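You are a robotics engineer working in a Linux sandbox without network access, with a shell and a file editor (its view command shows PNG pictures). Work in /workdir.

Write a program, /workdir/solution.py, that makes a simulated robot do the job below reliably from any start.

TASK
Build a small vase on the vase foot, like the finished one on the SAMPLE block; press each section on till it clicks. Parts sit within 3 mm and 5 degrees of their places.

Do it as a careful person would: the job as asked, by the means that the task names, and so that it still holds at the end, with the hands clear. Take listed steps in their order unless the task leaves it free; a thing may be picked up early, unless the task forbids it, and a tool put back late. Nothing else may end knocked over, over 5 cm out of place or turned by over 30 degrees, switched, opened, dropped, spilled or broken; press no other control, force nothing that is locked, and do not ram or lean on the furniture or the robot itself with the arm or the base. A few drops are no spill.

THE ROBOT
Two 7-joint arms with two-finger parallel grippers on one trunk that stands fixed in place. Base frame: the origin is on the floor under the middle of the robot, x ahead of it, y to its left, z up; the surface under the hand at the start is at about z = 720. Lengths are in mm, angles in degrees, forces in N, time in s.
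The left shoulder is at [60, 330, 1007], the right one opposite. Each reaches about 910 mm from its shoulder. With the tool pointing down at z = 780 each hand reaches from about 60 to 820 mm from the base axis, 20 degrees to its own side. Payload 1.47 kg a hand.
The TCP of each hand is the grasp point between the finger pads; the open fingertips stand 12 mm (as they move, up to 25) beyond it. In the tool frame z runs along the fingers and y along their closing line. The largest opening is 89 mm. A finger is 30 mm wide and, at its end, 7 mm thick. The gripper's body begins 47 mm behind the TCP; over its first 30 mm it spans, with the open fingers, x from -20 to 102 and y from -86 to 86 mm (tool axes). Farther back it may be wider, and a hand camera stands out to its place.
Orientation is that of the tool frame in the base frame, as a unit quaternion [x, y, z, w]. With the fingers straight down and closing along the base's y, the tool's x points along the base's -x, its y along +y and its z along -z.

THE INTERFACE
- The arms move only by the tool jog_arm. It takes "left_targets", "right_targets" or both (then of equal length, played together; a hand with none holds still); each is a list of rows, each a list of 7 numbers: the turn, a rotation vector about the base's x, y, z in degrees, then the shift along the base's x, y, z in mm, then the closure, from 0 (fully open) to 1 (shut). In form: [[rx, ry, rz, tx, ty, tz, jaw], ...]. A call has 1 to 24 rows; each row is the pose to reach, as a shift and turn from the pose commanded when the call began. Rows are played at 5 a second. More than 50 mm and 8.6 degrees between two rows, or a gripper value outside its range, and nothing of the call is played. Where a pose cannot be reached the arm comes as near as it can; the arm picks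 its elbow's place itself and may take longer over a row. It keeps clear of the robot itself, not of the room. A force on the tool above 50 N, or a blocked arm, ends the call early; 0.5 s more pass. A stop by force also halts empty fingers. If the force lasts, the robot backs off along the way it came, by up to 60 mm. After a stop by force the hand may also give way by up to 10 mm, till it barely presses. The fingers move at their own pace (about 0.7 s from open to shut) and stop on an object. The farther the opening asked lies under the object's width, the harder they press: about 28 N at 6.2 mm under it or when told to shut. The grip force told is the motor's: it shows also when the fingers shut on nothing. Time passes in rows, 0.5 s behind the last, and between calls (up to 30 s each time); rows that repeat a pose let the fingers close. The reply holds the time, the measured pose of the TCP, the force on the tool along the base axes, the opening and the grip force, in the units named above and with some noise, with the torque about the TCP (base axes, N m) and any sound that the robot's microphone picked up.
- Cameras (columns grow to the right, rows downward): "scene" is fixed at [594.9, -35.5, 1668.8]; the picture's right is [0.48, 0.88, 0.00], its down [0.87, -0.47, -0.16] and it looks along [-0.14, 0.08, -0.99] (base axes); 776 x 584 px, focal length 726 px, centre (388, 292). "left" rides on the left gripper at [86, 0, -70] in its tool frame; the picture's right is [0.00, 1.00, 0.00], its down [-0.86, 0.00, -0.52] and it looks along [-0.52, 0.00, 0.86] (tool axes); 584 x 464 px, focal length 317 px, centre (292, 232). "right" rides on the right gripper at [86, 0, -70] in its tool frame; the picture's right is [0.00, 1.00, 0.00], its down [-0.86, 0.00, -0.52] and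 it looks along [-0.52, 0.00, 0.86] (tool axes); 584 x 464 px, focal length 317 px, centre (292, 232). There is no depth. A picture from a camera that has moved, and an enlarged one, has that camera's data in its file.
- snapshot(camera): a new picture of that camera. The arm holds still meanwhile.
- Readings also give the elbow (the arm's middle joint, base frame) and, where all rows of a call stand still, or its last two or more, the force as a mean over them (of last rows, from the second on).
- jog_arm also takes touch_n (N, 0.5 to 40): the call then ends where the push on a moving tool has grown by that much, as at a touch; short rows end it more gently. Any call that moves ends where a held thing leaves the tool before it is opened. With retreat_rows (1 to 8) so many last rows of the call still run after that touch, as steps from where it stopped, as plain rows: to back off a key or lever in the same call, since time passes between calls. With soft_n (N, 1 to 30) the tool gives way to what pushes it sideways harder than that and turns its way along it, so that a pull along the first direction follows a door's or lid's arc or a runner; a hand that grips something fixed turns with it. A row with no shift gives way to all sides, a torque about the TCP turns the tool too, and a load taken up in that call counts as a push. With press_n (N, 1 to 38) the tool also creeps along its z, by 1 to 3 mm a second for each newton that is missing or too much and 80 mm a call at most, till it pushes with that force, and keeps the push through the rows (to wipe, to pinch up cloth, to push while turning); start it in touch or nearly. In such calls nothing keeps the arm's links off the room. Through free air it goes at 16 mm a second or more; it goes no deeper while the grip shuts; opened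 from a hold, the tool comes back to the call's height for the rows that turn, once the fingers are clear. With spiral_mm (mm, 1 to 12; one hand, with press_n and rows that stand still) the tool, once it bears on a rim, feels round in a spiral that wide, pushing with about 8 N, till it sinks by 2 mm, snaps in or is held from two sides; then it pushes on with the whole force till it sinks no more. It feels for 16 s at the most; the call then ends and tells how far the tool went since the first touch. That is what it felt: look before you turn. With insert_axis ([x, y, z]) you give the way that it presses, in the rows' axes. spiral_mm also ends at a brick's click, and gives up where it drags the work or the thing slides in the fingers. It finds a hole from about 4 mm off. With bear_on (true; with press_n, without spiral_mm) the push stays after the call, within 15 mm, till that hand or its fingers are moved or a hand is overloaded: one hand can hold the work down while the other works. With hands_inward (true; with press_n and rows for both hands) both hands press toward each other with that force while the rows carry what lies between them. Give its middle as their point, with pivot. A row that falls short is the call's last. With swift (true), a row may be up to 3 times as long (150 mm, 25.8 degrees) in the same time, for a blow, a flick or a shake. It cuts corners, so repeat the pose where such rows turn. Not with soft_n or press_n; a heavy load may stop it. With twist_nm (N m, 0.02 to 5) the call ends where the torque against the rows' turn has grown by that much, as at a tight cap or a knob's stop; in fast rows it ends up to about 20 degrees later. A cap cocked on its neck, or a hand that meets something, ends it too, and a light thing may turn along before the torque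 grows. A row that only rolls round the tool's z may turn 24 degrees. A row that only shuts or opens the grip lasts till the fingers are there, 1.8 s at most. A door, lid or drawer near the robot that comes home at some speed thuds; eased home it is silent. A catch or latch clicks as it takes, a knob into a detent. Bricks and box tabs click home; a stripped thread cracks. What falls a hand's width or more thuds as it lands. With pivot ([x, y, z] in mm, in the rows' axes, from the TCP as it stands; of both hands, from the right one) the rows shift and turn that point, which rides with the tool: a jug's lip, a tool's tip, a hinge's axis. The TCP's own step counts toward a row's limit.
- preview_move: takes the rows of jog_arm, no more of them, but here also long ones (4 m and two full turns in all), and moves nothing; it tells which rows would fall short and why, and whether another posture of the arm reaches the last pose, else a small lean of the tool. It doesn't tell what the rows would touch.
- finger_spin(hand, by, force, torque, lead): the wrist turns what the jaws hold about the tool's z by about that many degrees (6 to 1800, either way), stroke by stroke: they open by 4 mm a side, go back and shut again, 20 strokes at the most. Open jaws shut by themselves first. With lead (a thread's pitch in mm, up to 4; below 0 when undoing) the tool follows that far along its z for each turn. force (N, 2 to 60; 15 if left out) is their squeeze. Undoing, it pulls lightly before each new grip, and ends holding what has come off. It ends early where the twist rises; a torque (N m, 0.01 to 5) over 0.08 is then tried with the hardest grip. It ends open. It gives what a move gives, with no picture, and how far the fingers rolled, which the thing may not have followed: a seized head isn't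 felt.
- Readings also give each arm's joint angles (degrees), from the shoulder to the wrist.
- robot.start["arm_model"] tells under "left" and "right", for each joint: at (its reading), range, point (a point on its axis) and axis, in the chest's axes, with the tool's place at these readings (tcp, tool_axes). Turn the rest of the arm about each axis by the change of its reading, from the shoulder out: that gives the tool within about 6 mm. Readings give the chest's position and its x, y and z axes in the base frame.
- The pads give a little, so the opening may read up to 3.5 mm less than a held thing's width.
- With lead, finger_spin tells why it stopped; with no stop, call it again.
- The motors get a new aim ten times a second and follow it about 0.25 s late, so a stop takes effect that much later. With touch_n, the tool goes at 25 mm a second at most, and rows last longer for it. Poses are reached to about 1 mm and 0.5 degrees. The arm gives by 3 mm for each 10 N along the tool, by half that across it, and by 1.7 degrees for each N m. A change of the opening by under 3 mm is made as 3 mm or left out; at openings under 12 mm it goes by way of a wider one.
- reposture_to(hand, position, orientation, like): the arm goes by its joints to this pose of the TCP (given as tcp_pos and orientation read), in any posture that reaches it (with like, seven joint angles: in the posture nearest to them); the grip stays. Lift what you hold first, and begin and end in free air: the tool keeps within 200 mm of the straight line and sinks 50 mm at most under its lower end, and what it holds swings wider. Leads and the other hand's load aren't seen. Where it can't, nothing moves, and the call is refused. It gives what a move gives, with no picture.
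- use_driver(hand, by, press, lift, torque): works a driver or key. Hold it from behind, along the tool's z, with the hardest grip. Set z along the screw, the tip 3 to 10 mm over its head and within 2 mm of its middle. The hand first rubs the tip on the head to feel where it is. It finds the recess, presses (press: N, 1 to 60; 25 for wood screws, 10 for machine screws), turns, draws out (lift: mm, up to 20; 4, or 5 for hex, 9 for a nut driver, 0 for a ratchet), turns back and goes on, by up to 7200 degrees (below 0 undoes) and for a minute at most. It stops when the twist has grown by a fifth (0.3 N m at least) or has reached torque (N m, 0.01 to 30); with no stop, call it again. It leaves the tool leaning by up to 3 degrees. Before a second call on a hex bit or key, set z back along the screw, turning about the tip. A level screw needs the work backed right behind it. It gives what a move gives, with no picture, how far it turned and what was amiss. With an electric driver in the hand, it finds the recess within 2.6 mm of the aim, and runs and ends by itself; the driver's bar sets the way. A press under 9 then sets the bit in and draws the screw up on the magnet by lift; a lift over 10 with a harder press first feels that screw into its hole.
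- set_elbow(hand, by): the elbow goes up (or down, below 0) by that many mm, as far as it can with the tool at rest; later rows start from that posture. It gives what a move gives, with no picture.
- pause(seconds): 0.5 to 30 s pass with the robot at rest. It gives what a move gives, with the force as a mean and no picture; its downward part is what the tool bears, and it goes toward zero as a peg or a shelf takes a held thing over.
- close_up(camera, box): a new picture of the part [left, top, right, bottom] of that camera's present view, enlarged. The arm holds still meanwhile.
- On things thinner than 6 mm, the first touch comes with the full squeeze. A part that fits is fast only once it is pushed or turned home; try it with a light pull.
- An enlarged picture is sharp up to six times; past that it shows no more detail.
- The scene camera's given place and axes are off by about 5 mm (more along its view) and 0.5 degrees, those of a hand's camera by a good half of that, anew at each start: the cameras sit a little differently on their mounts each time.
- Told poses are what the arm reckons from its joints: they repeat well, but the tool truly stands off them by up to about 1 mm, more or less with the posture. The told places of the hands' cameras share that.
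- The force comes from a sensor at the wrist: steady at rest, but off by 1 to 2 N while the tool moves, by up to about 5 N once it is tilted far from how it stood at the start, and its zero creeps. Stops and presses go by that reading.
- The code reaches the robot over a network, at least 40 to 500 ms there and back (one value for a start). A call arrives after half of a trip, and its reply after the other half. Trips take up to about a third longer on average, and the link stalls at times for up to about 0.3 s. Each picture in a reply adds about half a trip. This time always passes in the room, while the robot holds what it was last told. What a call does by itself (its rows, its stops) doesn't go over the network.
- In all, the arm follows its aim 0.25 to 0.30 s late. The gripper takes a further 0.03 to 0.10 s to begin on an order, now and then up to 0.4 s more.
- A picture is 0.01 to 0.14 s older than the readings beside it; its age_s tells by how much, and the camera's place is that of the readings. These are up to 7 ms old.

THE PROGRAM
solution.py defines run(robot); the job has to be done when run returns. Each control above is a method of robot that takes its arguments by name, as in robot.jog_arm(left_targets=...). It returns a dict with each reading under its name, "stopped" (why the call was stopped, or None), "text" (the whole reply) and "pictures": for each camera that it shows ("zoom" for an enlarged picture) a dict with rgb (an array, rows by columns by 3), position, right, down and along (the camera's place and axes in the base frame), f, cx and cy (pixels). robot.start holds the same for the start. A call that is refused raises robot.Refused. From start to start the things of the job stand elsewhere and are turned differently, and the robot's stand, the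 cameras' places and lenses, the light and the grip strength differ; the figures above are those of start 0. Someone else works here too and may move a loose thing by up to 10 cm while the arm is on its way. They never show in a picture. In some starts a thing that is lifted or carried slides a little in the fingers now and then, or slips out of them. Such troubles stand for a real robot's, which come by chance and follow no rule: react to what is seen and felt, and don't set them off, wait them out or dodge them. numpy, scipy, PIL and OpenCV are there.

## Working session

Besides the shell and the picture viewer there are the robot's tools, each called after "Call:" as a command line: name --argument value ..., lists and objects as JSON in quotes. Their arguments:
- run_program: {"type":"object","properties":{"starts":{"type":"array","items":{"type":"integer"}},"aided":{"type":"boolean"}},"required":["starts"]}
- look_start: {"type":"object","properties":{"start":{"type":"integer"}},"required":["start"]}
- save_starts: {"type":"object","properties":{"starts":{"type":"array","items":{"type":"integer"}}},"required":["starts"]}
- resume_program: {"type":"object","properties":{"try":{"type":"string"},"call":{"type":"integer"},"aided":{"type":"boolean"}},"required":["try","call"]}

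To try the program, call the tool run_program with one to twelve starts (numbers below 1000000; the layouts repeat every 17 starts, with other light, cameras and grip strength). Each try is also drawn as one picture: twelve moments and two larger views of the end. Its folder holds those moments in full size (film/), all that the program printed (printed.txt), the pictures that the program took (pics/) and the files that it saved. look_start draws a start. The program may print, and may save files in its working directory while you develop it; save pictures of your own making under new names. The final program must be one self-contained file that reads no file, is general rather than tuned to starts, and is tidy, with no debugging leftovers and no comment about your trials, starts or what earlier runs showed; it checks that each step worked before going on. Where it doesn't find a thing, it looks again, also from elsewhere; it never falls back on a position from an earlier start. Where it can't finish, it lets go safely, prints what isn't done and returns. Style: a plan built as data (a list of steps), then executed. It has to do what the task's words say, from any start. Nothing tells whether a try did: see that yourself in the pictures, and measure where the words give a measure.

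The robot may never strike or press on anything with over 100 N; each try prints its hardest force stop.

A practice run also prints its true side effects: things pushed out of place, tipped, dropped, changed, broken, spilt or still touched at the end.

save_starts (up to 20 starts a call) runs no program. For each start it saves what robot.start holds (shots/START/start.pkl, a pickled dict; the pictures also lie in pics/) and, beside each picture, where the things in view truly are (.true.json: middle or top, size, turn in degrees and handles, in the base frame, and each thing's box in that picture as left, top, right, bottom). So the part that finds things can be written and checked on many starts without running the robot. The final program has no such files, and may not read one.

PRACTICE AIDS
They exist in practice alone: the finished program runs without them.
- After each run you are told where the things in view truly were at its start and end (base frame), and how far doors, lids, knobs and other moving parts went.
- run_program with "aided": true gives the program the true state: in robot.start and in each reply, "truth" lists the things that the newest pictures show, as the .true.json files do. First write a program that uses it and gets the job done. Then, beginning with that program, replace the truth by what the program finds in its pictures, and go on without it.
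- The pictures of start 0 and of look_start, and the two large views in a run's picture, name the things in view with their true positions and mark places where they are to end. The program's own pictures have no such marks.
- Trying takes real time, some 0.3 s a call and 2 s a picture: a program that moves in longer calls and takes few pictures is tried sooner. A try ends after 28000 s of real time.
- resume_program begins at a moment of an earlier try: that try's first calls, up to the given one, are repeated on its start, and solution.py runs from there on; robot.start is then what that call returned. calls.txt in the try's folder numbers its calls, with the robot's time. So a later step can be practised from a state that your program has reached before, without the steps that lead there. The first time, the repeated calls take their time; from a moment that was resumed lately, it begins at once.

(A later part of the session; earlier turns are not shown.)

```bash
cd /workdir && cat src/30_vision.py
```

```text
# ---------------------------------------------------------------------------
# Finding parts in pictures by their edges
# ---------------------------------------------------------------------------

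class View:
    """A picture, the camera's place (`eye`) and axes, and a point at the distance that matters."""

    def __init__(self, picture, eye, axes, focus):
        self.rgb = np.asarray(picture["rgb"], np.float32)
        self.f, self.centre = picture["f"], np.array([picture["cx"], picture["cy"]]) - 0.5
        self.size = np.array(self.rgb.shape[1::-1])
        self.eye, self.axes = eye, axes
        self.scale = self.f / ((focus - eye) @ axes[:, 2])
        self.screens, self.accounted_for = [], []
        self.fields = {}

    def without(self, parts):
        """The view with the edges of these parts taken out."""
        view = copy(self)
        view.accounted_for, view.fields = parts, {}
        return view

    def remounted(self, mount):
        """The view with its camera shifted and turned by `mount`, in the camera's own axes."""
        view = copy(self)
        view.eye = self.eye + self.axes @ mount[:3]
        view.axes = self.axes @ Rotation.from_rotvec(mount[3:], degrees=True).as_matrix()
        return view

    def project(self, points):
        seen = (points - self.eye) @ self.axes
        return self.centre + self.f * seen[..., :2] / seen[..., 2:]

    def cast(self, pixels, through, normal=UP):
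        """Where the rays of pixels meet a plane."""
        rays = (pixels - self.centre) / self.f @ self.axes[:, :2].T + self.axes[:, 2]
        return self.eye + rays * ((through - self.eye) @ normal / (rays @ normal))[..., None]

    def levelled(self, part, height):
        """The part, moved along the line of sight until its middle is at that height."""
        return part.moved(self.cast(self.project(part.middle), height * UP) - part.middle)

    def shrunk(self, shrink):
        return cv2.resize(self.rgb, None, fx=shrink, fy=shrink, interpolation=cv2.INTER_AREA)

    def edge_field(self, shrink):
        """Per pixel of the shrunk picture: how clear an edge is there, as a vector at twice its normal's angle."""
        if shrink not in self.fields:
            red, green, blue = cv2.split(np.log(self.shrunk(shrink) + 0.5 * self.rgb.mean()))
            image = cv2.GaussianBlur(cv2.merge([(red + green + blue) / 3, red + green - 2 * blue]), (0, 0), 1.1)
            gx, gy = cv2.Sobel(image, -1, 1, 0) / 8, cv2.Sobel(image, -1, 0, 1) / 8
            doubled = np.stack([(gx * gx - gy * gy).sum(2), 2 * (gx * gy).sum(2)], 2)
            doubled /= cv2.dilate((gx * gx + gy * gy).sum(2), np.ones((5, 5), np.uint8))[..., None] + 0.02 ** 2
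            doubled -= 0.7 * cv2.GaussianBlur(doubled, (0, 0), 4.0)
            for part in self.accounted_for:
                points, normals, _ = self.edges_of(part, 0.5)
                known = np.zeros_like(doubled)
                columns, rows = ((self.project(points) + 0.5) * shrink).astype(int).T
                known[rows, columns] = doubled_angle(normals)
                known = unit(cv2.blur(known, (5, 5)))
                doubled -= known * np.maximum(np.sum(known * doubled, 2, keepdims=True), 0)
            self.fields[shrink] = doubled
        return self.fields[shrink]

    @cached_property
    def tints(self):
        """How much redder and how much yellower than the table around it each pixel is."""
        red, green, blue = cv2.split(np.log(cv2.GaussianBlur(self.rgb, (0, 0), 1.0) + 12))
        tints = []
        for tint in (red - green, green - blue):
            coarse = cv2.resize(tint, None, fx=0.2 / self.scale, fy=0.2 / self.scale, interpolation=cv2.INTER_AREA)
            table = ndimage.median_filter(coarse, footprint=np.tile([[1, 0], [0, 0]], (20, 20)), mode="reflect")
            tints.append(tint - cv2.resize(table, tuple(self.size.tolist())))
        return tints

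    @cached_property
    def brass(self):
        red, yellow = self.tints
        return (yellow > 0.16) & (red < 0.45 * yellow + 0.01)

    @cached_property
    def wood(self):
        red, yellow = self.tints
        return (red > 0.13) & (red > 0.6 * yellow)

    @cached_property
    def brass_field(self):
        """1 on brass, 0 off it, and in between on glare next to it."""
        glare = (self.rgb[..., :2].min(2) > 235) & (ndimage.maximum_filter(self.brass, round(16 * self.scale)) > 0)
        return np.maximum(self.brass, 0.7 * glare).astype(np.float32)

    def edges_of(self, part, spacing=0.8):
        """The part's edges that show in this view: (points, normals in the picture, weights)."""
        frame = part.frame
        points, tangents, weights = part.shape.edges((self.eye - part.base) @ frame, spacing)
        points, tangents = part.base + points @ frame.T, tangents @ frame.T
        along = self.project(points + 0.01 * tangents) - self.project(points)
        weights = weights * np.minimum(np.linalg.norm(along, axis=1) / (0.01 * self.scale), 1)
        seen = (np.abs(self.project(points) - self.size / 2) < self.size / 2 - 3).all(1)
        for screen in self.screens:
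            seen[seen] = ~screen.hides(points[seen], self.eye)
        return points[seen], (unit(along) @ [[0, -1], [1, 0]])[seen], weights[seen]

    def edge_strength(self, pixels, normals, shrink):
        at = (pixels[..., ::-1] + 0.5) * shrink - 0.5
        field_, doubled = self.edge_field(shrink), doubled_angle(normals)
        return sum(ndimage.map_coordinates(field_[..., k], np.moveaxis(at, -1, 0), order=1) * doubled[..., k]
                   for k in range(2))

    def shrink_to(self, pixels_per_mm):
        return min(1.0, pixels_per_mm / self.scale)


def doubled_angle(normals):
    x, y = normals[..., 0], normals[..., 1]
    return np.stack([x * x - y * y, 2 * x * y], -1)


def covered(view, part, to_canvas=np.asarray, size=None):
    """The mask of a part's outline in a view, or on a canvas of that size."""
    rings = np.round(to_canvas(view.project(part.skin()))).astype(np.int32).reshape(len(part.shape.outer), -1, 2)
    mask = np.zeros((view.size if size is None else size)[::-1], np.uint8)
    for pair in zip(rings, rings[1:]):
        cv2.fillConvexPoly(mask, cv2.convexHull(np.concatenate(pair)), 1)
    return mask


def silhouette(view, part, to_canvas, size, rim):
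    """Weights that sum brass on a part's outside against brass in a band of width `rim` around it."""
    inside = covered(view, part, to_canvas, size)
    distance = cv2.distanceTransform(1 - inside, cv2.DIST_L2, 3)
    around = (distance > 1) & (distance <= rim)
    if part.shape.outer_rows[-1, 2] != FLUTED:
        cv2.fillConvexPoly(inside, np.round(to_canvas(view.project(part.skin()[-24:]))).astype(np.int32), 0)
    return inside / max(inside.sum(), 1) - around / max(around.sum(), 1)


def match(view, part, reach, alone=True, normal=UP, pixels_per_mm=2.5):
    """Slides a part over the picture, in a plane and by up to `reach`: (score, the part where it fits best).

    Edges count, and for a part that is `alone` also its patch of brass.
    """
    shrink = view.shrink_to(pixels_per_mm)
    points, normals, weights = view.edges_of(part, 2.5 / pixels_per_mm)
    if weights.sum() < 10:
        return 0.0, part
    rim, room = (int(length * view.scale * shrink) + 1 for length in (3.0, reach))
    outline = (view.project(part.skin()) + 0.5) * shrink - 0.5
    corner = np.floor(outline.min(0)) - rim
    size = (np.ceil(outline.max(0)) + rim + 1 - corner).astype(int)

    def to_canvas(pixels):
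        return (pixels + 0.5) * shrink - 0.5 - corner

    def scores(image, pattern):
        window = cv2.warpAffine(image, np.hstack([np.eye(2), (room - corner)[:, None]]),
                                tuple((size + 2 * room).tolist()), flags=cv2.INTER_NEAREST)
        return cv2.matchTemplate(window, pattern.astype(np.float32), cv2.TM_CCORR)

    pattern = np.zeros((*size[::-1], 2))
    cells = np.round(to_canvas(view.project(points))).astype(int)
    np.add.at(pattern, (cells[:, 1], cells[:, 0]), doubled_angle(normals) * weights[:, None] / weights.sum())
    score = scores(view.edge_field(shrink), pattern)
    if alone:
        brass = cv2.resize(view.brass_field, None, fx=shrink, fy=shrink, interpolation=cv2.INTER_AREA)
        score += 0.4 * scores(brass, silhouette(view, part, to_canvas, size, rim))
    _, score, _, best = cv2.minMaxLoc(score)
    place = view.cast(view.project(part.middle) + (np.array(best) - room) / shrink, part.middle, normal)
    return score, part.moved(place - part.middle)


def snap_edges(view, part, reach):
    """Pairs a part's edge points with the picture's edges nearby: (points, normals, pixels, weights in 1/mm)."""
    points, normals, weights = view.edges_of(part)
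    pixels, shrink = view.project(points), view.shrink_to(min(3.0 / reach, 7.0))
    offsets = np.linspace(-1, 1, 21) * max(reach * view.scale, 1.5)
    strength = view.edge_strength(pixels[:, None] + normals[:, None] * offsets[:, None], normals[:, None], shrink)
    best = (strength * (1 - 0.3 * np.linspace(-1, 1, 21) ** 2)).argmax(1)
    peak = strength[np.arange(len(best)), best]
    around = np.maximum(strength - 0.7 * peak[:, None], 0) * (np.abs(np.arange(21) - best[:, None]) < 5)
    offset = around @ offsets / (around.sum(1) + 1e-9)
    weights = np.sqrt(weights * np.clip(peak - 0.1, 0, 1) * (best > 0) * (best < 20)) / view.scale
    return points, normals, pixels + normals * offset[:, None], weights


def clarity(view, part):
    """How well the picture bears out a part's edges, from 0 to about 0.7."""
    points, normals, weights = view.edges_of(part)
    pixels = view.project(points)[:, None] + normals[:, None] * np.array([-0.6, 0, 0.6])[:, None]
    strength = view.edge_strength(pixels, normals[:, None], view.shrink_to(5.0)).max(1)
    return strength @ weights / (weights.sum() + 5)


def credit(view, part):
    """The clarity of a part that has been sought anywhere; it counts less where the outline holds little brass."""
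    inside = covered(view, part)
    return clarity(view, part) * min(np.sum(view.brass_field * inside) / (0.35 * inside.sum() + 1), 1)


def refine(views, parts, slack, reaches=(1.0, 0.6, 0.4), frame=np.eye(3), start=None):
    """Fits one part to the edges in all views, given where it roughly shows in each.

    `slack` tells how far `start`, or else the first of these, is likely off: three shifts and three turns, along the
    columns of `frame`.  It is moved by three times that at the most.
    """
    start, change = start or parts[0], np.zeros(6)

    def placed(change):
        return start.moved(frame @ (change * slack)[:3], frame @ (change * slack)[3:])

    def misses(change):
        fitted, rows = placed(change), [0.3 * change]
        for view, part, (points, normals, pixels, weights) in zip(views, parts, pairs):
            points = points - part.middle
            points = fitted.middle + points + np.cross(np.cross(part.axis, fitted.axis), points)
            rows.append(np.sum((view.project(points) - pixels) * normals, 1) * weights)
        return np.concatenate(rows)

    for reach in reaches:
        pairs = [snap_edges(view, part, reach) for view, part in zip(views, parts)]
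        change = least_squares(misses, change, bounds=(-3, 3), loss="soft_l1", f_scale=0.1, max_nfev=10).x
        parts = [placed(change)] * len(views)
    return parts[0]


def best_of(fits):
    """Of (score, part) pairs, the one that scores highest."""
    return max(fits, key=lambda fit: fit[0], default=(0.0, None))


def free_fit(view, shape, place, reach, known):
    """(clarity, part) for a shape within `reach` of a place, in whatever attitude fits best.

    The edges of the `known` parts do not count for its clarity.
    """
    coarse, rest_of_view, starts = 32 / np.hypot(shape.radius, shape.height / 2), view.without(known), []
    guesses = [resting(shape, place, (elevation, place[2] - TABLE_Z), direction) for elevation in range(-90, 91, 15)
               for direction in np.linspace(0, 360, max(round(24 * np.cos(np.radians(elevation))), 1), endpoint=False)]
    for searched, count in ((rest_of_view, 8), (view, 14)):
        for _, part in sorted((match(searched, guess, reach, True, UP, coarse) for guess in guesses), key=lambda fit: -fit[0]):
            if len(starts) < count and all(angle_between(part.axis, other.axis) > 20 or apart(part.middle, other.middle) > 6
                                           for other in starts):
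                starts.append(part)

    def polished(part):
        for step, fineness in ((6.0, 1.5 * coarse), (2.5, 2.5)):
            turned = [part.moved(0, part.frame @ [a, b, 0] * step) for a in (-1, 0, 1) for b in (-1, 0, 1)]
            part = best_of(match(view, guess, 4, False, UP, fineness) for guess in turned)[1]
        part = refine([view], [part], np.array([2, 2, 3, 4, 4, 4.0]))
        return credit(rest_of_view, part), part

    return best_of(map(polished, starts))


def fit_mount(views, parts, height):
    """From views of one upright part at that height, each fitted alone: (the camera's error on its mount, the part)."""
    pairs = [snap_edges(view, part, 0.4) for view, part in zip(views, parts)]
    start = np.array([0, 0, 0, 0, 0, 0, *np.median([part.base for part in parts], 0)[:2], height])

    def misses(guess):
        return np.concatenate([
            np.sum((view.remounted(guess[:6]).project(points - part.base + guess[6:]) - pixels) * normals, 1)
            * weights * np.sqrt(25 / len(weights))
            for view, part, (points, normals, pixels, weights) in zip(views, parts, pairs)]
            + [(guess - start) / [2.5, 2.5, 5, 0.22, 0.22, 0.25, 20, 20, 0.25]])

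    best = least_squares(misses, start).x
    return best[:6], Part(parts[0].shape, best[6:])


class Camera:
    """A camera that stands fixed."""

    def __init__(self, robot, name):
        self.robot, self.name = robot, name
        self.lens = robot.start["pictures"][name]

    def view_of(self, picture, focus):
        return View(picture, np.array(picture["position"], float), camera_axes(picture), focus)

    def foreseen(self, focus):
        """What the whole picture covers now, without taking one."""
        return self.view_of(self.lens, focus)

    def overview(self):
        picture = self.robot.snapshot(camera=self.name)["pictures"][self.name]
        return self.view_of(picture, self.foreseen(UP).cast(np.array([picture["cx"], picture["cy"]]), TABLE_Z * UP))

    def close_up(self, focus, span):
        """An enlarged picture, about `span` mm high around a point."""
        whole = self.foreseen(focus)
        half = whole.size * np.clip(span * whole.scale / whole.size[1], 1 / 6, 1) / 2
        middle = np.clip(whole.project(focus), half, whole.size - half)
        box = np.round([*(middle - half), *(middle + half)]).astype(int).tolist()
        return self.view_of(self.robot.close_up(camera=self.name, box=box)["pictures"]["zoom"], focus)


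def camera_axes(picture):
    return np.array([picture["right"], picture["down"], picture["along"]], float).T
```

```bash
cd /workdir && cat src/35_survey.py src/50_arm.py
```

```text
# ---------------------------------------------------------------------------
# What stands where on the bench
# ---------------------------------------------------------------------------

BLOCK_TOP = TABLE_Z + 28.0
MARGIN = 3.0
SURE, LIKELY, UNCHANGED = 1.0, 0.8, 0.55    # scores of fits
CLEAR_ENOUGH, PLAIN_TO_SEE = 0.25, 0.4      # clarities of fits


class Patch:
    """A patch of brass in an overview, with its close-up and the shapes tried on it."""

    def __init__(self, place, span, area):
        self.place, self.span, self.area = place, span, area
        self.view = None
        self.tried = {}

    def look(self, camera, screens):
        self.view = camera.close_up(self.place, max(1.3 * self.span, 120))
        self.view.screens += screens
        return self

    def reach(self, shape):
        return max(self.span / 2 - shape.radius, 0) + 12

    def fit(self, shape, rest):
        """(score, part) for a shape that rests here in that way."""
        if (shape, rest) not in self.tried:
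            middle = self.view.cast(self.view.project(self.place), (TABLE_Z + rest[1]) * UP)
            directions = [0.0] if abs(rest[0]) > 89 else np.arange(0.0, 360, 10)
            self.tried[shape, rest] = best_fit(self.view, [resting(shape, middle, rest, turn) for turn in directions],
                                               self.reach(shape))
        return self.tried[shape, rest]

    def offset(self, part):
        """How far from this patch's middle a part shows."""
        return np.linalg.norm(self.view.project(part.middle) - self.view.project(self.place)) / self.view.scale

    def free_fit(self, shape, known):
        """(clarity, part) for a shape that lies here in any attitude, on the table or on one of the `known` parts."""
        known = [other for other in known if self.offset(other) < self.span / 2 + 130]
        sure, part = free_fit(self.view, shape, self.place, self.reach(shape) + 12, known)
        return sure, self.settled(part, known)

    def settled(self, part, known):
        """A part brought down along the line of sight, onto the first of the `known` parts in its way or the table."""
        lift = part.middle[2] - part.skin()[:, 2].min()
        for column in sorted((head_of(other).column() for other in known), key=lambda column: -column[3]):
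            perched = self.view.levelled(part, column[3] + lift)
            if apart(perched.middle, np.array(column)) < column[2]:
                return perched
        part = self.view.levelled(part, TABLE_Z + lift)
        rest = min(part.shape.rests, key=lambda rest: abs(90 - part.lean - rest[0]))
        return resting(part.shape, part.middle, rest, azimuth(part.axis)) if is_resting(part) else part


def best_fit(view, guesses, reach):
    """(score, part) for the guess that fits best, once it is slid over the table by up to `reach`."""
    score, part = best_of(match(view, guess, reach) for guess in guesses)
    sharp = refine([view], [part], np.array([3, 3, 15, 0, 0, 10.0]))
    return score + clarity(view, sharp), view.levelled(sharp, part.middle[2])


def brass_patches(view, without=()):
    """The patches of brass on the table's near part, leaving out the outlines of the parts `without`."""
    mask = (view.brass_field > 0).astype(np.uint8)
    for part in without:
        mask[cv2.dilate(covered(view, part), disc(3 * view.scale)) > 0] = 0
    closed = cv2.morphologyEx(mask, cv2.MORPH_CLOSE, disc(5 * view.scale))
    patches = []
    for outline in cv2.findContours(closed, cv2.RETR_EXTERNAL, cv2.CHAIN_APPROX_NONE)[0]:
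        middle, radius = cv2.minEnclosingCircle(outline)
        place = view.cast(np.array(middle), (TABLE_Z + 15) * UP)
        scale = view.f / ((place - view.eye) @ view.axes[:, 2])
        patch = Patch(place, 2 * radius / scale, cv2.contourArea(cv2.convexHull(outline)) / scale ** 2)
        reach = min(apart(place, shoulder_of(side)) for side in SIDES)
        if 70 < patch.area < 14000 and patch.span < 260 and reach < 920 and place[0] > 100:
            patches.append(patch)
    return patches


def find_sample(view):
    """The finished vase on its block, or None: the best fit among the big patches that border on wood."""
    shape, found = vase(len(SECTIONS)), [(0.3, None)]
    for patch in brass_patches(view):
        if patch.area > 1800:
            middle = view.cast(view.project(patch.place), (BLOCK_TOP + 100) * UP)
            score, part = match(view, match(view, Part(shape, middle - 100 * UP), 70)[1], 20)
            around = np.round(view.project(part.base + 38 * heading(np.arange(0.0, 360, 10)))).astype(int)
            columns, rows = np.clip(around, 0, view.size - 1).T
            if view.wood[rows, columns].mean() > 0.12:
                found.append((score, part))
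    return best_of(found)[1]


def find_clutter(view):
    """Places of low things that are not of brass: what is wooden, or far darker or brighter than the table."""
    grey = np.log(cv2.GaussianBlur(view.rgb.mean(2), (0, 0), 1.0) + 8)
    window = np.ones((round(45 * view.scale),) * 2, np.uint8)
    odd = np.maximum(*(cv2.morphologyEx(grey, hat, window) for hat in (cv2.MORPH_BLACKHAT, cv2.MORPH_TOPHAT)))
    near_brass = cv2.dilate(view.brass_field, disc(24 * view.scale)) > 0
    mask = view.wood & (grey > grey.mean() - 1) | (odd > 0.65) & ~near_brass
    rows, columns = np.nonzero(cv2.morphologyEx(mask.astype(np.uint8), cv2.MORPH_OPEN, disc(1)))
    return view.cast(np.stack([columns, rows], 1), (CLUTTER_TOP - 8) * UP)


def distance_map(points):
    """Per cell of the table: how far it lies outside the area that the points cover, below 0 within it."""
    taken = np.zeros(MAP_CELLS, np.uint8)
    taken[map_cells(points)] = 1
    taken = cv2.morphologyEx(taken, cv2.MORPH_CLOSE, disc(2))
    return (ndimage.distance_transform_edt(1 - taken) - ndimage.distance_transform_edt(taken)) * MAP_CELL


class Bench:
    """What is known of the table: the loose sections, the vase so far, the sample and the clutter."""

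    def __init__(self, robot):
        self.scene = Camera(robot, "scene")
        self.built = 1
        self.loose, self.stack, self.sample = {}, None, None
        self.first_clutter, self.clutter = None, None
        self.places = []    # where sections have stood
        self.errors = []    # (place, the scene camera's error there)
        self.doubts = []    # parts that were not as they had seemed
        self.snags = []     # hand poses at which a grip has failed

    def scene_error(self, points):
        """What to add to points from the scene camera, going by what the hand cameras found nearby."""
        if not self.errors:
            return np.zeros(3)
        places, errors = np.array(self.errors).transpose(1, 0, 2)
        weights = 1 / (apart(points[..., None, :], places) ** 2 + 60.0 ** 2)
        return weights @ errors / weights.sum(-1, keepdims=True)

    def note(self, part):
        """Takes in a hand camera's measure of a loose section or of the vase."""
        old = self.loose.get(part.shape) or self.stack
        error = (part.middle - old.middle) * [1, 1, 0]
        if np.linalg.norm(error) < (8 if self.errors else 25) and is_resting(old):
            self.errors.append((old.middle, self.scene_error(old.middle) + error))
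        if part.shape in self.loose:
            self.loose[part.shape] = part
        else:
            self.stack = self.stack.moved(error)

    def doubt(self, part):
        self.doubts.append(part)
        self.loose.pop(part.shape, None)

    def doubted(self, shape):
        return [part for part in self.doubts if part.shape is shape]

    def set_built(self, count):
        self.built, self.stack = count, Part(vase(count), self.stack.base)

    def corrected(self, part, sign=1):
        """A part from the scene camera where it truly is, or with sign -1 the other way round."""
        return part and part.moved(sign * self.scene_error(part.middle))

    def survey(self, wanted):
        """Takes in all that the scene camera shows; what it does not show is taken to be where it was.

        Gives the shapes that were not seen, of the vase and the section `wanted`.
        """
        view = self.scene.overview()
        sample = find_sample(view) or self.corrected(self.sample, -1)
        expected = self.corrected(self.stack, -1)
        stack = expected and still_there(self.scene, expected, sample)
        tall = [part for part in (sample, stack) if part]
        patches = [patch.look(self.scene, tall) for patch in brass_patches(view, tall)]
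        found = recognise(patches, SECTIONS[self.built:] + [vase(self.built)] * (not stack), self.doubts,
                          [self.corrected(part, -1) for part in self.loose.values()])
        stack = found.pop(vase(self.built), stack)
        if wanted and (wanted not in found or not is_upright(found[wanted]) or self.doubted(wanted)):
            if wanted not in found and expected:
                patches.append(Patch((stack or expected).top + UP * 10, 30, 0).look(self.scene, []))
            candidate = found.pop(wanted, None)
            found[wanted] = self.search(wanted, candidate, patches, [*found.values(), sample, stack or expected], CLEAR_ENOUGH)
        self.sample, self.stack = self.corrected(sample), self.corrected(stack) or self.stack
        self.loose.update({shape: self.corrected(part) for shape, part in found.items() if part})
        self.places += [part.middle for part in self.loose.values()
                        if all(apart(part.middle, place) > 20 for place in self.places)]
        clutter = find_clutter(view)
        self.first_clutter = clutter if self.first_clutter is None else self.first_clutter
        clutter = np.vstack([self.first_clutter, clutter])
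        self.clutter = distance_map(clutter + self.scene_error(clutter))
        return [vase(self.built)] * (not stack) + [shape for shape, part in found.items() if not part]

    def search(self, shape, candidate, patches, known, least):
        """A section in any attitude, or None; `candidate` is what was found among its rests, if anything."""
        known, fits = [part for part in known if part], [(least, None)]
        if candidate:
            patch = min(patches, key=lambda patch: patch.offset(candidate))
            sharp = refine([patch.view], [candidate], np.array([3, 3, 15, 0, 0, 10.0]))
            fits.append((credit(patch.view.without(known), sharp) + 0.08, patch.settled(candidate, known)))
            patches = [patch] if fits[-1][0] > PLAIN_TO_SEE and not times_doubted(candidate, self.doubts) else patches
        fits += [patch.free_fit(shape, known) for patch in patches]
        log("   search", shape.name, [(round(sure, 2), part.middle.round(), round(part.lean)) for sure, part in fits[1:] if sure > 0.2])
        return best_of((sure - 0.05 * times_doubted(part, self.doubts), part) for sure, part in fits)[1]

    def look_for_sample(self, camera):
        self.sample = find_sample(camera.overview())
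        return bool(self.sample)

    def look_for(self, shape, camera):
        """Searches a hand camera's picture for a section or the vase; tells whether it shows."""
        view = camera.overview()
        known = [part for part in (*self.loose.values(), self.sample, self.stack) if part and part.shape is not shape]
        patches = [patch.look(camera, known) for patch in brass_patches(view, known)]
        part = recognise(patches, [shape], self.doubts, [], known).get(shape)
        if shape in SECTIONS:
            part = self.search(shape, part, patches, known, PLAIN_TO_SEE)
            self.loose.update({shape: part} if part else {})
        else:
            self.stack = part or self.stack
        return bool(part)

    def neighbours(self, part):
        """The other loose sections that come close to a part."""
        return [other for shape, other in self.loose.items() if shape is not part.shape
                and apart(other.middle, part.middle) < other.column()[2] + part.column()[2] + 15]

    def obstacles(self, *without, margin=None):
        """Everything on the table but the loose sections `without`; it counts as wider until a hand has measured."""
        margin = margin or (MARGIN if self.errors else 5 * MARGIN)
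        columns = [part.column(margin) for shape, part in self.loose.items() if shape not in without]
        for whole in (self.stack, self.sample):
            if whole:
                columns += [[*whole.base[:2], shape.radius + margin, whole.base[2] + level + shape.height]
                            for shape, level in zip(SECTIONS, LEVELS) if level < whole.shape.seat]
        return Obstacles(np.array(columns).reshape(-1, 4), self.clutter, np.array(self.places), self.snags)

    def free_spots(self, obstacles, side, near):
        """A few roomy spots in easy reach of a hand; they lie between places where parts stood, so on the table."""
        places = np.array([*self.places, self.stack.base])
        spots = (0.45 * (places[:, None] + places) + 0.1 * places.mean(0)).reshape(-1, 3) * [1, 1, 0] + TABLE_Z * UP
        merit = np.minimum(obstacles.room(spots, 50), 70) - apart(spots, near) / 15
        merit -= np.abs(apart(spots, shoulder_of(side)) - 480) / 8
        chosen = []
        for spot in spots[np.argsort(-merit)]:
            if len(chosen) < 3 and all(apart(spot, other) > 40 for other in chosen):
                chosen.append(spot)
        return chosen


def still_there(camera, part, screen):
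    """An upright part as the camera shows it now, if that is about where it was; else None."""
    view = camera.close_up(part.middle, 100 + part.shape.height / 3)
    view.screens += [screen] if screen else []
    score, found = best_fit(view, [part], 10)
    log("   stack", score)
    return found if score > UNCHANGED else None


def alike(part, other, distance):
    return part.shape is other.shape and apart(part.middle, other.middle) < distance and part.axis @ other.axis > 0.9


def times_doubted(part, doubts):
    return sum(alike(part, other, 15) for other in doubts) if part else 0


def recognise(patches, shapes, doubts, expected, known=()):
    """Shares out the shapes among the patches: the sure upright ones first, then those left in any of their rests.

    A part that is where it was `expected` may be half hidden, and none can be where a `known` one is.
    """
    found = {}

    def merit(fit):
        return fit[0] - 0.15 * times_doubted(fit[1], doubts) + 0.15 * (fit[1].shape.height > 100)

    def share_out(fits, least, least_if_expected):
        for fit in sorted(fits, key=merit, reverse=True):
            part = fit[1]
            free = all(apart(part.middle, other.middle) > 0.75 * (part.shape.radius + other.shape.radius)
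                       for other in (*found.values(), *known))
            needed = least_if_expected if any(alike(part, other, 4) for other in expected) else least
            if merit(fit) > needed and free and part.shape not in found:
                found[part.shape] = part
                log("   found", part.shape.name, fit[0], part.lean)

    def explained(patch):
        return any(patch.offset(part) + patch.span / 2 < max(part.shape.radius, part.shape.height / 2) + 14
                   for part in found.values())

    unsure = {part.shape for part in doubts}
    share_out([patch.fit(shape, shape.rests[0]) for patch in patches for shape in shapes if shape not in unsure], SURE, SURE)
    share_out([patch.fit(shape, rest) for patch in patches if not explained(patch)
               for shape in shapes if shape not in found
               for rest in (shape.rests if shape in SECTIONS else shape.rests[:1])], LIKELY, UNCHANGED)
    return found


# ---------------------------------------------------------------------------
# One arm with its hand and camera
# ---------------------------------------------------------------------------

@dataclass
class Fingers:
    """The two fingers, as something that hides things from the hand's camera."""
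    position: np.ndarray
    axes: np.ndarray
    opening: float

    def hides(self, points, eye):
        toward = unit(eye - points)
        first = np.maximum(np.sum((self.position - points) * toward, 1, keepdims=True) - 45, 0.5)
        rays = (points + toward * first)[:, None] + toward[:, None] * np.arange(110.0)[:, None]
        x, y, z = np.moveaxis((rays - self.position) @ self.axes, -1, 0)
        back, aside = finger_tip(self.opening) - z, np.abs(y) - self.opening / 2
        thickness = np.interp(back, [0, 33, 60], [8.5, 20, 56])
        return ((np.abs(x) < PAD_HALF_WIDTH + 1) & (back > -1) & (aside > -0.6) & (aside < thickness)).any(1)


class HandCamera(Camera):
    """A hand's camera; its place is reckoned from the hand's, with the error of its mount once that is measured."""

    def __init__(self, arm):
        super().__init__(arm.robot, arm.side)
        self.arm = arm
        self.place = (np.array(self.lens["position"]) - arm.position) @ arm.axes
        self.axes = arm.axes.T @ camera_axes(self.lens)
        self.mount, self.calibrated = np.zeros(6), False

    def view_from(self, picture, position, axes, focus):
        view = View(picture, position + axes @ self.place, axes @ self.axes, focus).remounted(self.mount)
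        view.screens.append(Fingers(position, axes, self.arm.opening))
        if self.arm.held:
            view.screens.append(self.arm.held.carried_to(position, axes))
        return view

    def view_of(self, picture, focus):
        return self.view_from(picture, self.arm.position, camera_axes(picture) @ self.axes.T, focus)

    def foreseen(self, focus):
        return self.view_from(self.lens, self.arm.position, self.arm.axes, focus)


class Arm:
    def __init__(self, robot, side):
        self.robot, self.side = robot, side
        self.reply = robot.start
        self.asked_opening = MAX_OPENING
        self.aim = self.position  # where the hand was told to be; the joints' steps scatter it about that
        self.yaw = 0.0
        self.held = None          # the part between the fingers, in the tool frame
        self.grip_width = None    # the opening at which it was gripped
        self.taken_at = None      # the pose at which it left the table
        self.free_force = None    # the force read just before it touched the vase
        self.low = False          # whether the fingers may be down among things
        self.clicks = self.pops = 0    # joints heard to close and to spring open
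        self.setbacks = 0         # how often it has run into trouble with the present section
        self.parked = False
        self.camera = HandCamera(self)

    def reading(self, name):
        return np.array(self.reply[f"{self.side}_{name}"], float)

    @property
    def position(self):
        return self.reading("tcp_pos")

    @property
    def axes(self):
        return Rotation.from_quat(self.reading("orientation")).as_matrix()

    @property
    def opening(self):
        return float(self.reading("gripper_width"))

    @property
    def force(self):
        return self.reading("wrist_force")

    @property
    def pose(self):
        axes = self.axes
        yaw = self.yaw + wrap(azimuth(axes[:, 1]) + 90 - self.yaw)
        return np.array([*self.position, yaw, np.degrees(np.arctan2(axes[2, 0], -axes[2, 2]))])

    @property
    def load(self):
        """The held part, in the base frame."""
        return self.held.carried_to(self.position, self.axes)

    @property
    def spheres(self):
        """What must stay clear of things: the hand and what it holds."""
        return np.vstack([hand_spheres(self.opening), *([load_spheres(self.held)] if self.held else [])])

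    @property
    def grips(self):
        """Whether the fingers still have what they took."""
        return bool(self.held) and abs(self.opening - self.grip_width) < 3

    def take(self, reply, aim):
        self.reply = reply
        miss = self.position - aim
        self.aim = aim + 0.35 * miss if np.linalg.norm(miss) < 1.5 and not reply["stopped"] else self.position
        self.yaw = self.pose[3]
        self.clicks += str(reply.get("heard")).count("snap")
        self.pops += str(reply.get("heard")).count("pop")

    def jog(self, rows, **options):
        """Plays rows of (turn, shift); tells whether they ran to their end."""
        jaw = float(np.clip(1 - self.asked_opening / MAX_OPENING, 0, 1))
        targets = [[*map(float, row), jaw] for row in rows]
        self.parked = False
        self.take(self.robot.jog_arm(**{f"{self.side}_targets": targets}, **options), self.aim + targets[-1][3:6])
        return not self.reply["stopped"] and "out of reach" not in self.reply["text"]

    def move(self, waypoints, step=40.0, **options):
        """Goes through the waypoints in straight lines; tells whether it got there."""
        corners = [self.pose, *np.reshape(waypoints, (-1, 5))]
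        poses = np.concatenate([between(a, b, step, 7.0) for a, b in zip(corners, corners[1:])] + [corners[-1][None]])
        for first in range(0, len(poses), 22):
            part = poses[first:first + 22]
            turns = Rotation.from_matrix(tool_axes(part) @ self.axes.T).as_rotvec(degrees=True)
            if not self.jog(np.hstack([turns, part[:, :3] - self.aim]), **options):
                return False
        return True

    def nudge(self, shift, step=20.0, **options):
        """Shifts the hand's aim without turning it, which also works while it bears on something."""
        count = int(np.clip(np.ceil(np.linalg.norm(shift) / step), 1, 22))
        return self.jog([[0, 0, 0, *(np.array(shift) * min(k / count, 1))] for k in range(1, count + 3)], **options)

    def set_opening(self, opening):
        self.asked_opening = min(opening, MAX_OPENING)
        self.jog([[0] * 6] * 3)

    def reposture(self, pose):
        """Goes by the joints to a pose high above the table, elbow up and wrist unwound; tells whether it could."""
        outward = azimuth(pose[:3] - shoulder_of(self.side)) * -SIDES[self.side]
        for _ in range(3):
            with suppress(self.robot.Refused):
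                reply = self.robot.reposture_to(
                    hand=self.side, position=pose[:3].tolist(), like=[float(outward), -20, 0, 118, 0, 85, 0],
                    orientation=Rotation.from_matrix(tool_axes(pose)).as_quat().tolist())
                self.yaw = pose[3]
                self.take(reply, pose[:3])
                return True
        return False
```

```bash
cd /workdir && cat src/60_grips.py dev/log.py dev/x7.py dev/x9.py dev/rep.sh
```

```text
# ---------------------------------------------------------------------------
# Grips, and the choice among them
# ---------------------------------------------------------------------------

SPIGOT, STEM, GIRTH, ENDS = "spigot", "stem", "girth", "ends"
SPARE_OPENING, SHUT_OPENING = 11.0, 3.0
SHOVE_LENGTH, SHOVE_COST = 36.0, 20.0


def direction_of(part):
    """The azimuth that the top of a lying part points to; 0 for one that stands on either end."""
    return 0.0 if abs(part.axis[2]) > 0.98 else azimuth(part.axis)


def mounting_style(shape):
    return GIRTH if shape is MOUTH else SPIGOT


def grip_styles(part):
    """The styles of grip that suit a part as it lies."""
    if part.lean > 140:
        return [STEM if part.shape is MOUTH else GIRTH]
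    by_spigot = part.shape is not MOUTH and (part.lean < 3 or 60 < part.lean < 108)
    return [GIRTH] + [SPIGOT] * by_spigot + [ENDS] * (abs(part.lean - 90) < 13)


def grip_width(shape, style):
    return {SPIGOT: 2 * shape.spigot, STEM: 2 * shape.outer[1, 0], GIRTH: 2 * shape.radius, ENDS: shape.height}[style]


def grip_poses(part, style, yaws, tilts):
    """The hand's poses for a style of grip."""
    poses = np.column_stack([np.zeros((len(yaws), 3)), yaws, tilts])
    axes, shape = tool_axes(poses), part.shape
    tip = finger_tip(grip_width(shape, style))
    if style == SPIGOT:
        up = part.axis @ axes
        slant = np.degrees(np.arctan2(up[:, 0], -up[:, 2]))
        inset = np.interp(slant, [5, 10, 20, 30, 45, 80], [PAD_HALF_WIDTH, 9, 5, 3, 0, -9])
        overhang = np.sqrt(shape.outer[-4, 0] ** 2 - shape.spigot ** 2) * np.tan(np.radians(max(slant[0] - 90, 0)))
        point = part.at(shape.seat + (0.2 if is_upright(part) else 0.9 + overhang))
        in_tool = [-PAD_HALF_WIDTH, 0, tip] + inset[:, None] * np.cross(up, [0, 1, 0])
    else:
        widest = shape.outer[shape.outer[:, 0].argmax(), 1]
        point = part.at({STEM: 2.5, GIRTH: widest, ENDS: shape.height / 2}[style])
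        floor = point[2] - 6.5 if style == STEM else part.skin()[:, 2].min() + 1.8
        room = max(point[2] - floor, 6.5)
        point[2] = floor + room
        sine, cosine = np.abs(np.sin(np.radians(tilts))) + 1e-6, np.cos(np.radians(tilts))
        aside = np.clip((8 * cosine + PAD_HALF_WIDTH * sine - room) / sine, 0, 11)
        depth = np.minimum((room - (PAD_HALF_WIDTH - aside) * sine) / cosine, 15)
        in_tool = np.column_stack([-np.sign(tilts) * aside, 0 * depth, tip - depth])
    return shifted(poses, point - np.einsum("nij,nj->ni", axes, in_tool))


def holding_tilt(held):
    """The lean of the fingers at which a held part stands upright."""
    return np.degrees(np.arctan2(held.axis[0], -held.axis[2]))


def holding_poses(held, place, yaws):
    """The hand's poses that hold a part upright with its base at a place."""
    poses = np.column_stack([np.zeros((len(yaws), 3)), yaws, np.full(len(yaws), holding_tilt(held))])
    return shifted(poses, place - tool_axes(poses) @ held.base)


def load_spheres(held):
    """Rows of (x, y, z, radius) that enclose a held part."""
    skin = held.skin().reshape(len(held.shape.outer), -1, 3)[[0, -4, -1]].reshape(-1, 3)
    return np.column_stack([skin[::2], np.ones(len(skin[::2]))])


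def release_opening(held, width):
    """How far to open when setting a part down: unless it is held by its top, it must be free to tip over."""
    return max(width, 2 * held.shape.radius * (held.shape is MOUTH)) + SPARE_OPENING


def yaws_about(side, place):
    return azimuth(place - shoulder_of(side)) + np.arange(-165.0, 181, 15)


def cheapest(options):
    """Of (cost, choice) pairs, the one that costs least."""
    return min(options, key=lambda option: option[0], default=(np.inf, None))


@dataclass
class Grip:
    """A way to take a part as it was seen."""
    side: str
    style: str
    part: Part
    pose: np.ndarray
    skew: float    # by how much the closing fingers turn a lying part

    @property
    def width(self):
        return grip_width(self.part.shape, self.style)

    @property
    def span(self):
        """The opening at which the fingers meet the part."""
        across = (self.part.skin() - self.pose[:3]) @ tool_axes(self.pose)[:, 1]
        return self.width if self.style in (SPIGOT, STEM) else 2 * np.abs(across).max()

    @property
    def opening(self):
        return min(self.span + SPARE_OPENING, MAX_OPENING)

    @property
    def held(self):
        return self.part.moved(0, UP * self.skew).seen_from(self.pose[:3], tool_axes(self.pose))

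    def pose_for(self, part):
        """The pose for the same grip on the part as it is seen now."""
        yaw = self.pose[3] + wrap(direction_of(part) - direction_of(self.part))
        return grip_poses(part, self.style, np.array([yaw]), self.pose[4:])[0]


def possible_grips(side, part, style, obstacles, skews=(0,)):
    """The grips of a style that this hand can reach, the best one for each lean of the fingers: (cost, grip)."""
    outward = azimuth(part.middle - shoulder_of(side))
    tilts = [-30, -12, 0, 12, 24, 36, 48, 56]
    if abs(part.axis[2]) > 0.98:
        fans = {0: yaws_about(side, part.middle)}
        tilts = [0, 12, 20, 28, 36, 44] + [-30, -12, 56] * (style != SPIGOT)
    elif style == SPIGOT:
        fans = {0: outward + wrap(direction_of(part) + np.zeros(1) - outward)}
        tilts = {max(90 - part.lean - more, 0) for more in (0, 20, 40)}
    else:
        turns = np.array([-90, 90] if style == ENDS else [0, 180])
        fans = {skew: outward + wrap(direction_of(part) + turns + skew - outward) for skew in skews}

    def best_of(tilt, skew, yaws):
        poses = grip_poses(part, style, yaws, np.full(len(yaws), float(tilt)))
        spheres = hand_spheres(Grip(side, style, part, poses[0], skew).opening)
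        costs = obstacles.cost_with_lift(side, poses, spheres, TRAVEL_HEIGHT)
        costs += abs(tilt) / 15 + abs(skew) / 8 + np.abs(yaws - outward) / 200
        for snag in obstacles.snags:
            likeness = np.cos(np.radians(yaws - snag[3])) ** 2 * np.exp(-abs(tilt - snag[4]) / 60)
            costs += 3 * likeness * (apart(poses, snag) < 20)
        return costs.min(), Grip(side, style, part, poses[costs.argmin()], skew)

    best = [cheapest(best_of(tilt, *fan) for fan in fans.items()) for tilt in tilts]
    return [option for option in best if np.isfinite(option[0])]


def release_leans(held, width):
    """For each rest that a load can be set down in, other than upside down: (cost, the hand's pose over the origin)."""
    shape, spheres, best = held.shape, hand_spheres(release_opening(held, width)), {}
    skin = held.skin()
    for tilt in np.arange(-36.0, 57, 2):
        up = tool_axes(np.array([0, 0, 0, 0, tilt]))[2]
        height, elevation = -(skin @ up).min(), 90 - angle_between(held.axis, up)
        rest = shape.settles_to(elevation)
        unsure = any(abs(shape.settles_to(min(elevation + error, 90))[0] - rest[0]) > 45 for error in (-6, 6))
        cost = abs(tilt) / 15 + abs(elevation - rest[0]) / 6 + 5 * unsure
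        if rest[0] > -89 and cost < best.get(rest, [np.inf])[0] and (height + spheres[:, :3] @ up - spheres[:, 3]).min() > -2:
            best[rest] = cost, np.array([0, 0, TABLE_Z + height, 0, tilt])
    return best


def possible_releases(side, held, width, spots, obstacles):
    """The ways for a hand to set its load down at one of the spots: (cost, pose, the part at rest)."""
    spheres = np.vstack([hand_spheres(release_opening(held, width)), load_spheres(held)])
    for rest, (cost, pose) in release_leans(held, width).items():
        for spot in spots:
            yaws = yaws_about(side, spot)
            poses = pose + np.outer(yaws, [0, 0, 0, 1, 0])
            poses[:, :2] = (spot - tool_axes(poses) @ held.middle)[:, :2]
            costs = cost + obstacles.cost_with_lift(side, poses, spheres, TRAVEL_HEIGHT) + np.abs(yaws - yaws.mean()) / 200
            for k in np.nonzero(np.isfinite(costs))[0]:
                yield costs[k], poses[k], resting(held.shape, spot, rest, azimuth(tool_axes(poses[k]) @ held.axis))


def best_yaw(side, held, width, place, obstacles):
    """(cost, yaw) for the hand that lowers a held part to a place."""
    yaws = yaws_about(side, place)
    costs = obstacles.cost_with_lift(side, holding_poses(held, place, yaws), hand_spheres(width + 8), 35)
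    costs += np.abs(yaws - azimuth(place - shoulder_of(side))) / 200
    return costs.min(), yaws[costs.argmin()]


@dataclass
class Shove:
    """A level stroke of the shut fingers, low over the table."""
    side: str
    start: np.ndarray
    end: np.ndarray


def possible_shoves(side, part, obstacles):
    """The strokes that push a part into the open, the best one for each direction: (cost, shove)."""
    yaws, tilts = (grid.ravel() for grid in np.meshgrid(yaws_about(side, part.middle), [0.0, 20, 40, 56]))
    poses = np.column_stack([-heading(yaws) * np.interp(tilts, [0, 56], [PAD_HALF_WIDTH, 4])[:, None], yaws, tilts])
    axes, spheres = tool_axes(poses), hand_spheres(SHUT_OPENING)
    poses = shifted(poses, [*part.middle[:2], TABLE_Z + 3] - axes @ [-PAD_HALF_WIDTH, 0, finger_tip(SHUT_OPENING)])
    centres = poses[:, None, :3] + np.einsum("nij,kj->nki", axes, spheres[:, :3])
    _, _, radius, top = part.column(4.0)
    for way in heading(np.arange(0.0, 360, 15)):
        track = part.middle + way * np.linspace(0, SHOVE_LENGTH, 7)[:, None]
        room = obstacles.room(track)
        if room.min() < min(room[0] - 2, radius):
            continue
        chords = (radius + spheres[:, 3]) ** 2 - ((centres - part.middle) @ np.cross(UP, way)) ** 2
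        meets = (chords > 0) & (centres[..., 2] - spheres[:, 3] < top)
        run_up = np.where(meets, (centres - part.middle) @ way + np.sqrt(np.abs(chords)), 0).max(1)
        stroke = [shifted(poses, way * (length - run_up)[:, None]) for length in np.linspace(0, SHOVE_LENGTH + 6, 3)]
        costs = np.max([obstacles.cost_with_lift(side, stage, spheres, TRAVEL_HEIGHT) for stage in stroke], 0)
        costs += tilts / 30 + 3 * np.abs(axes[..., 0] @ way) + run_up / 15
        cost = costs.min() + max(radius + 40 - room[-1], 0) / 4 + 10 * obstacles.off_table[map_cells(track[-1])]
        yield SHOVE_COST + cost, Shove(side, stroke[0][costs.argmin()], stroke[-1][costs.argmin()])


class Handling:
    """Weighs the ways to handle one section, with the bench as it is now."""

    def __init__(self, bench, handicaps, obstacles):
        self.bench, self.handicaps, self.obstacles = bench, handicaps, obstacles
        self.onward_costs = {}

    def grips(self, part, styles, skews=(0,)):
        grips = [(cost + self.handicaps[side], grip) for side in SIDES for style in styles
                 for cost, grip in possible_grips(side, part, style, self.obstacles, skews)]
        return sorted(grips, key=lambda option: option[0])

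    def best_mount(self, part):
        """(cost, grip) for the best grip with which one hand can take a part and set it on the vase."""
        best, place = (np.inf, None), self.bench.stack.at(self.bench.stack.shape.seat)
        for cost, grip in self.grips(part, {mounting_style(part.shape)} & {*grip_styles(part)}):
            if cost < best[0] and abs(grip.held.axis[1]) < 0.05 and holding_tilt(grip.held) > -15:
                cost += best_yaw(grip.side, grip.held, grip.width, place, self.obstacles)[0]
                best = cheapest([best, (cost, grip)])
        return best

    def onward_cost(self, part):
        """What it will cost to mount a part that has been set down: at once, or after standing it up."""
        key = tuple(np.round([*part.middle, *part.axis * 10]))
        if key not in self.onward_costs:
            costs = [self.best_mount(part)[0], 40 + part.lean / 10]
            if costs[0] > 18 and not is_upright(part):
                costs += [cost + 10 + release_leans(grip.held, grip.width).get(part.shape.rests[0], [np.inf])[0]
                          for cost, grip in self.grips(part, [GIRTH]) if abs(grip.pose[4]) >= 30]
            self.onward_costs[key] = min(costs)
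        return self.onward_costs[key]

    def best_release(self, side, held, width, near, bound=np.inf):
        """(cost, pose) for setting a load down so that it is easiest to mount afterwards."""
        best, spots = (bound, None), self.bench.free_spots(self.obstacles, side, near)
        releases = sorted(possible_releases(side, held, width, spots, self.obstacles), key=lambda release: release[0])
        for cost, pose, part in releases[:60]:
            if cost < best[0]:
                best = cheapest([best, (cost + self.onward_cost(part), pose)])
        return best

    def best_move(self, part, bound=np.inf):
        """(cost, grip or shove) for the best way to put a part where, or how, it is easier to mount."""
        best = bound, None
        for cost, grip in self.grips(part, grip_styles(part), (0, -15, 15, -30, 30)):
            if cost + 1 < best[0]:
                more, pose = self.best_release(grip.side, grip.held, grip.width, part.middle, best[0] - cost)
                best = best if pose is None else (cost + more, grip)
        if best[0] > SHOVE_COST + 5 and self.obstacles.room(part.middle, 50) < part.column(25)[2]:
            best = cheapest([best, *(shove for side in SIDES for shove in possible_shoves(side, part, self.obstacles))])
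        return best


def best_press(bench, handicaps):
    """How two fingers can best bear on the vase's top: (side, opening, the top as seen from the tool, yaw).

    They bear most steadily when flat, with their ends or their sides.
    """
    head, options = head_of(bench.stack).shape, []
    opening = 2 * (head.outer[-1, 0] - 4.5)
    for side in SIDES:
        for tilt in (0, 12, 30, 50, 75, 90):
            contact = np.array([-PAD_HALF_WIDTH * (tilt > 0), 0, finger_tip(opening) - 17 * (tilt == 90)])
            top = Part(head, contact, tool_axes(np.array([0, 0, 0, 0, tilt]))[2])
            cost, yaw = best_yaw(side, top, opening, bench.stack.top + UP * 12, bench.obstacles())
            options.append((cost + 8 * (tilt % 90 > 0) + tilt / 90 + handicaps[side], (side, opening, top, yaw)))
    cost, press = cheapest(options)
    if not np.isfinite(cost):
        raise Trouble("no hand reaches the top of the vase")
    return press



# ---- development only ----
import pickle as _pk
from PIL import Image as _Im
np.set_printoptions(precision=2, suppress=True, linewidth=170)
_F = open('log.txt', 'w'); _print = print
def print(*a, file=None, **k):
    _print(*a, file=_F, flush=True)
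    if file is None and not str(a[0]).startswith('    !!'): _print(*a)
_n = [0]; _R = [None]; _T = {}; _time = [0]
def _overlay(view, part, size=464):
    im = view.rgb.astype(np.uint8).copy()
    uv = view.project(view.edges_of(part, 1.0)[0])
    for u in uv: cv2.circle(im, tuple(int(x) for x in np.round(u * 16)), 14, (255, 0, 0), -1, cv2.LINE_AA, 4)
    return im
def log(*a, view=None, part=None, truth=None):
    a = [round(float(x), 2) if isinstance(x, (float, np.floating)) else x for x in a]
    if view is not None:
        _n[0] += 1; _Im.fromarray(_overlay(view, part)).save(f'fit{_n[0]:03d}.jpg', quality=88); a.append(f'#{_n[0]}')
        if a[0] == 'load':
            v = copy(view); v.fields = {}; v.rgb = view.rgb.astype(np.uint8)
            _pk.dump(dict(rgb=v.rgb, f=v.f, centre=v.centre, eye=v.eye, axes=v.axes, fingers=vars(v.screens[0]), name=part.shape.name, base=part.base, axis=part.axis, truth=_T.get(part.shape.name)), open(f'load{_n[0]:03d}.pkl', 'wb'))
    if truth and truth in _T: a += ['TRUE', _T[truth]['centre'], _T[truth]['tilt']]
    print(f'[{_time[0]:.0f}s c{_R[0].n}]', *[str(x).replace('array', '').replace('np.float64', '') for x in a], flush=True, file=_F)
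class _Spy:
    def __init__(s, r): s.r = r; s.n = 0; s.start = r.start; s.Refused = r.Refused
    def __getattr__(s, k):
        f = getattr(s.r, k)
        def g(**kw):
            s.n += 1; rep = f(**kw); _time[0] = rep.get('time_s', _time[0])
            for t in rep.get('truth') or []: _T[t['name']] = t
            if rep.get('heard') or (rep.get('stopped') and 'as much as was asked' not in rep['stopped']): print(f'    !! c{s.n}', k, rep.get('heard'), rep.get('stopped'))
            return rep
        return g
_run = run
def run(robot):
    _R[0] = r = _Spy(robot)
    _run(r)

_run0 = _run
def _run(robot):
    rng = np.random.default_rng(int(abs(robot.start['left_tcp_pos'][0] * 1000 + robot.start['pictures']['scene']['position'][0] * 10)))
    due = {s: int(rng.integers(3, 26)) for s in SECTIONS[1:] if rng.random() < 0.45}
    jog = Arm.jog
    def slipping(arm, rows, **options):
        shape = arm.held and arm.held.shape
        if shape not in due or options or not arm.grips: return jog(arm, rows, **options)
        rows = np.array(rows, float)
        if due[shape] + 3 >= len(rows):
            due[shape] = max(due[shape] - len(rows), 1); return jog(arm, rows)
        k = due.pop(shape); wide = 1 - (arm.opening + 9) / MAX_OPENING
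        t = [[*map(float, r), 1.0 if i < k else wide] for i, r in enumerate(rows[:k + 2])]
        arm.parked = False
        rep = arm.robot.jog_arm(**{f'{arm.side}_targets': t})
        rep = arm.robot.jog_arm(**{f'{arm.side}_targets': [[0] * 6 + [1.0]] * 4})
        rep['stopped'] = 'INJECTED slip'; arm.take(rep, arm.aim)
        log('INJECT', shape.name, arm.load.base)
        return False
    Arm.jog = slipping
    survey = Bench.survey
    def told(bench, wanted):
        out = survey(bench, wanted)
        if wanted and bench.doubted(wanted) and wanted.name in _T:
            t = _T[wanted.name]; p = bench.loose.get(wanted)
            log('CHECK', wanted.name, 'true', t['centre'], t['tilt'], 'seen', p and (p.middle.round(), round(p.lean)))
        return out
    Bench.survey = told
    _run0(robot)

_run2 = _run
def _run(robot):
    for k in range(2, 9): TARGET_MERITS[vase(k)] = 5
    due = SECTIONS[3 + int(robot.start['left_tcp_pos'][0] * 10) % 5]
    take_up = Builder.take_up
    def other(b, shape):
        if shape is due and sum(a.camera.calibrated for a in b.arms.values()) == 1:
            for a in b.arms.values(): a.setbacks = 2 * a.camera.calibrated
        return take_up(b, shape)
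    Builder.take_up = other
    _run2(robot)
#!/bin/sh
# short report of a batch
for d in runs/$1_start*; do echo "#### $d $(tail -3 $d/log.txt | grep -oE '^\[[0-9]+s' | tail -1)"; grep -E "!!|^(put|press|take)[^[]*:|Not done|vase is built|Traceback|Error|lookout|INJECT|CHECK|choose.*(girth|ends|stem|'spigot)" $d/log.txt | grep -vE "jog_arm snap None|INJECTED|jog_arm None stopped.*held thing" | sed -E 's/ +/ /g; s/; the commanded pose.*//' | cut -c1-${2:-170}
echo "snaps $(grep -c 'jog_arm snap' $d/log.txt)  entered: $(grep entered $d/log.txt | awk '{printf "%s ", $4}')"; done
```

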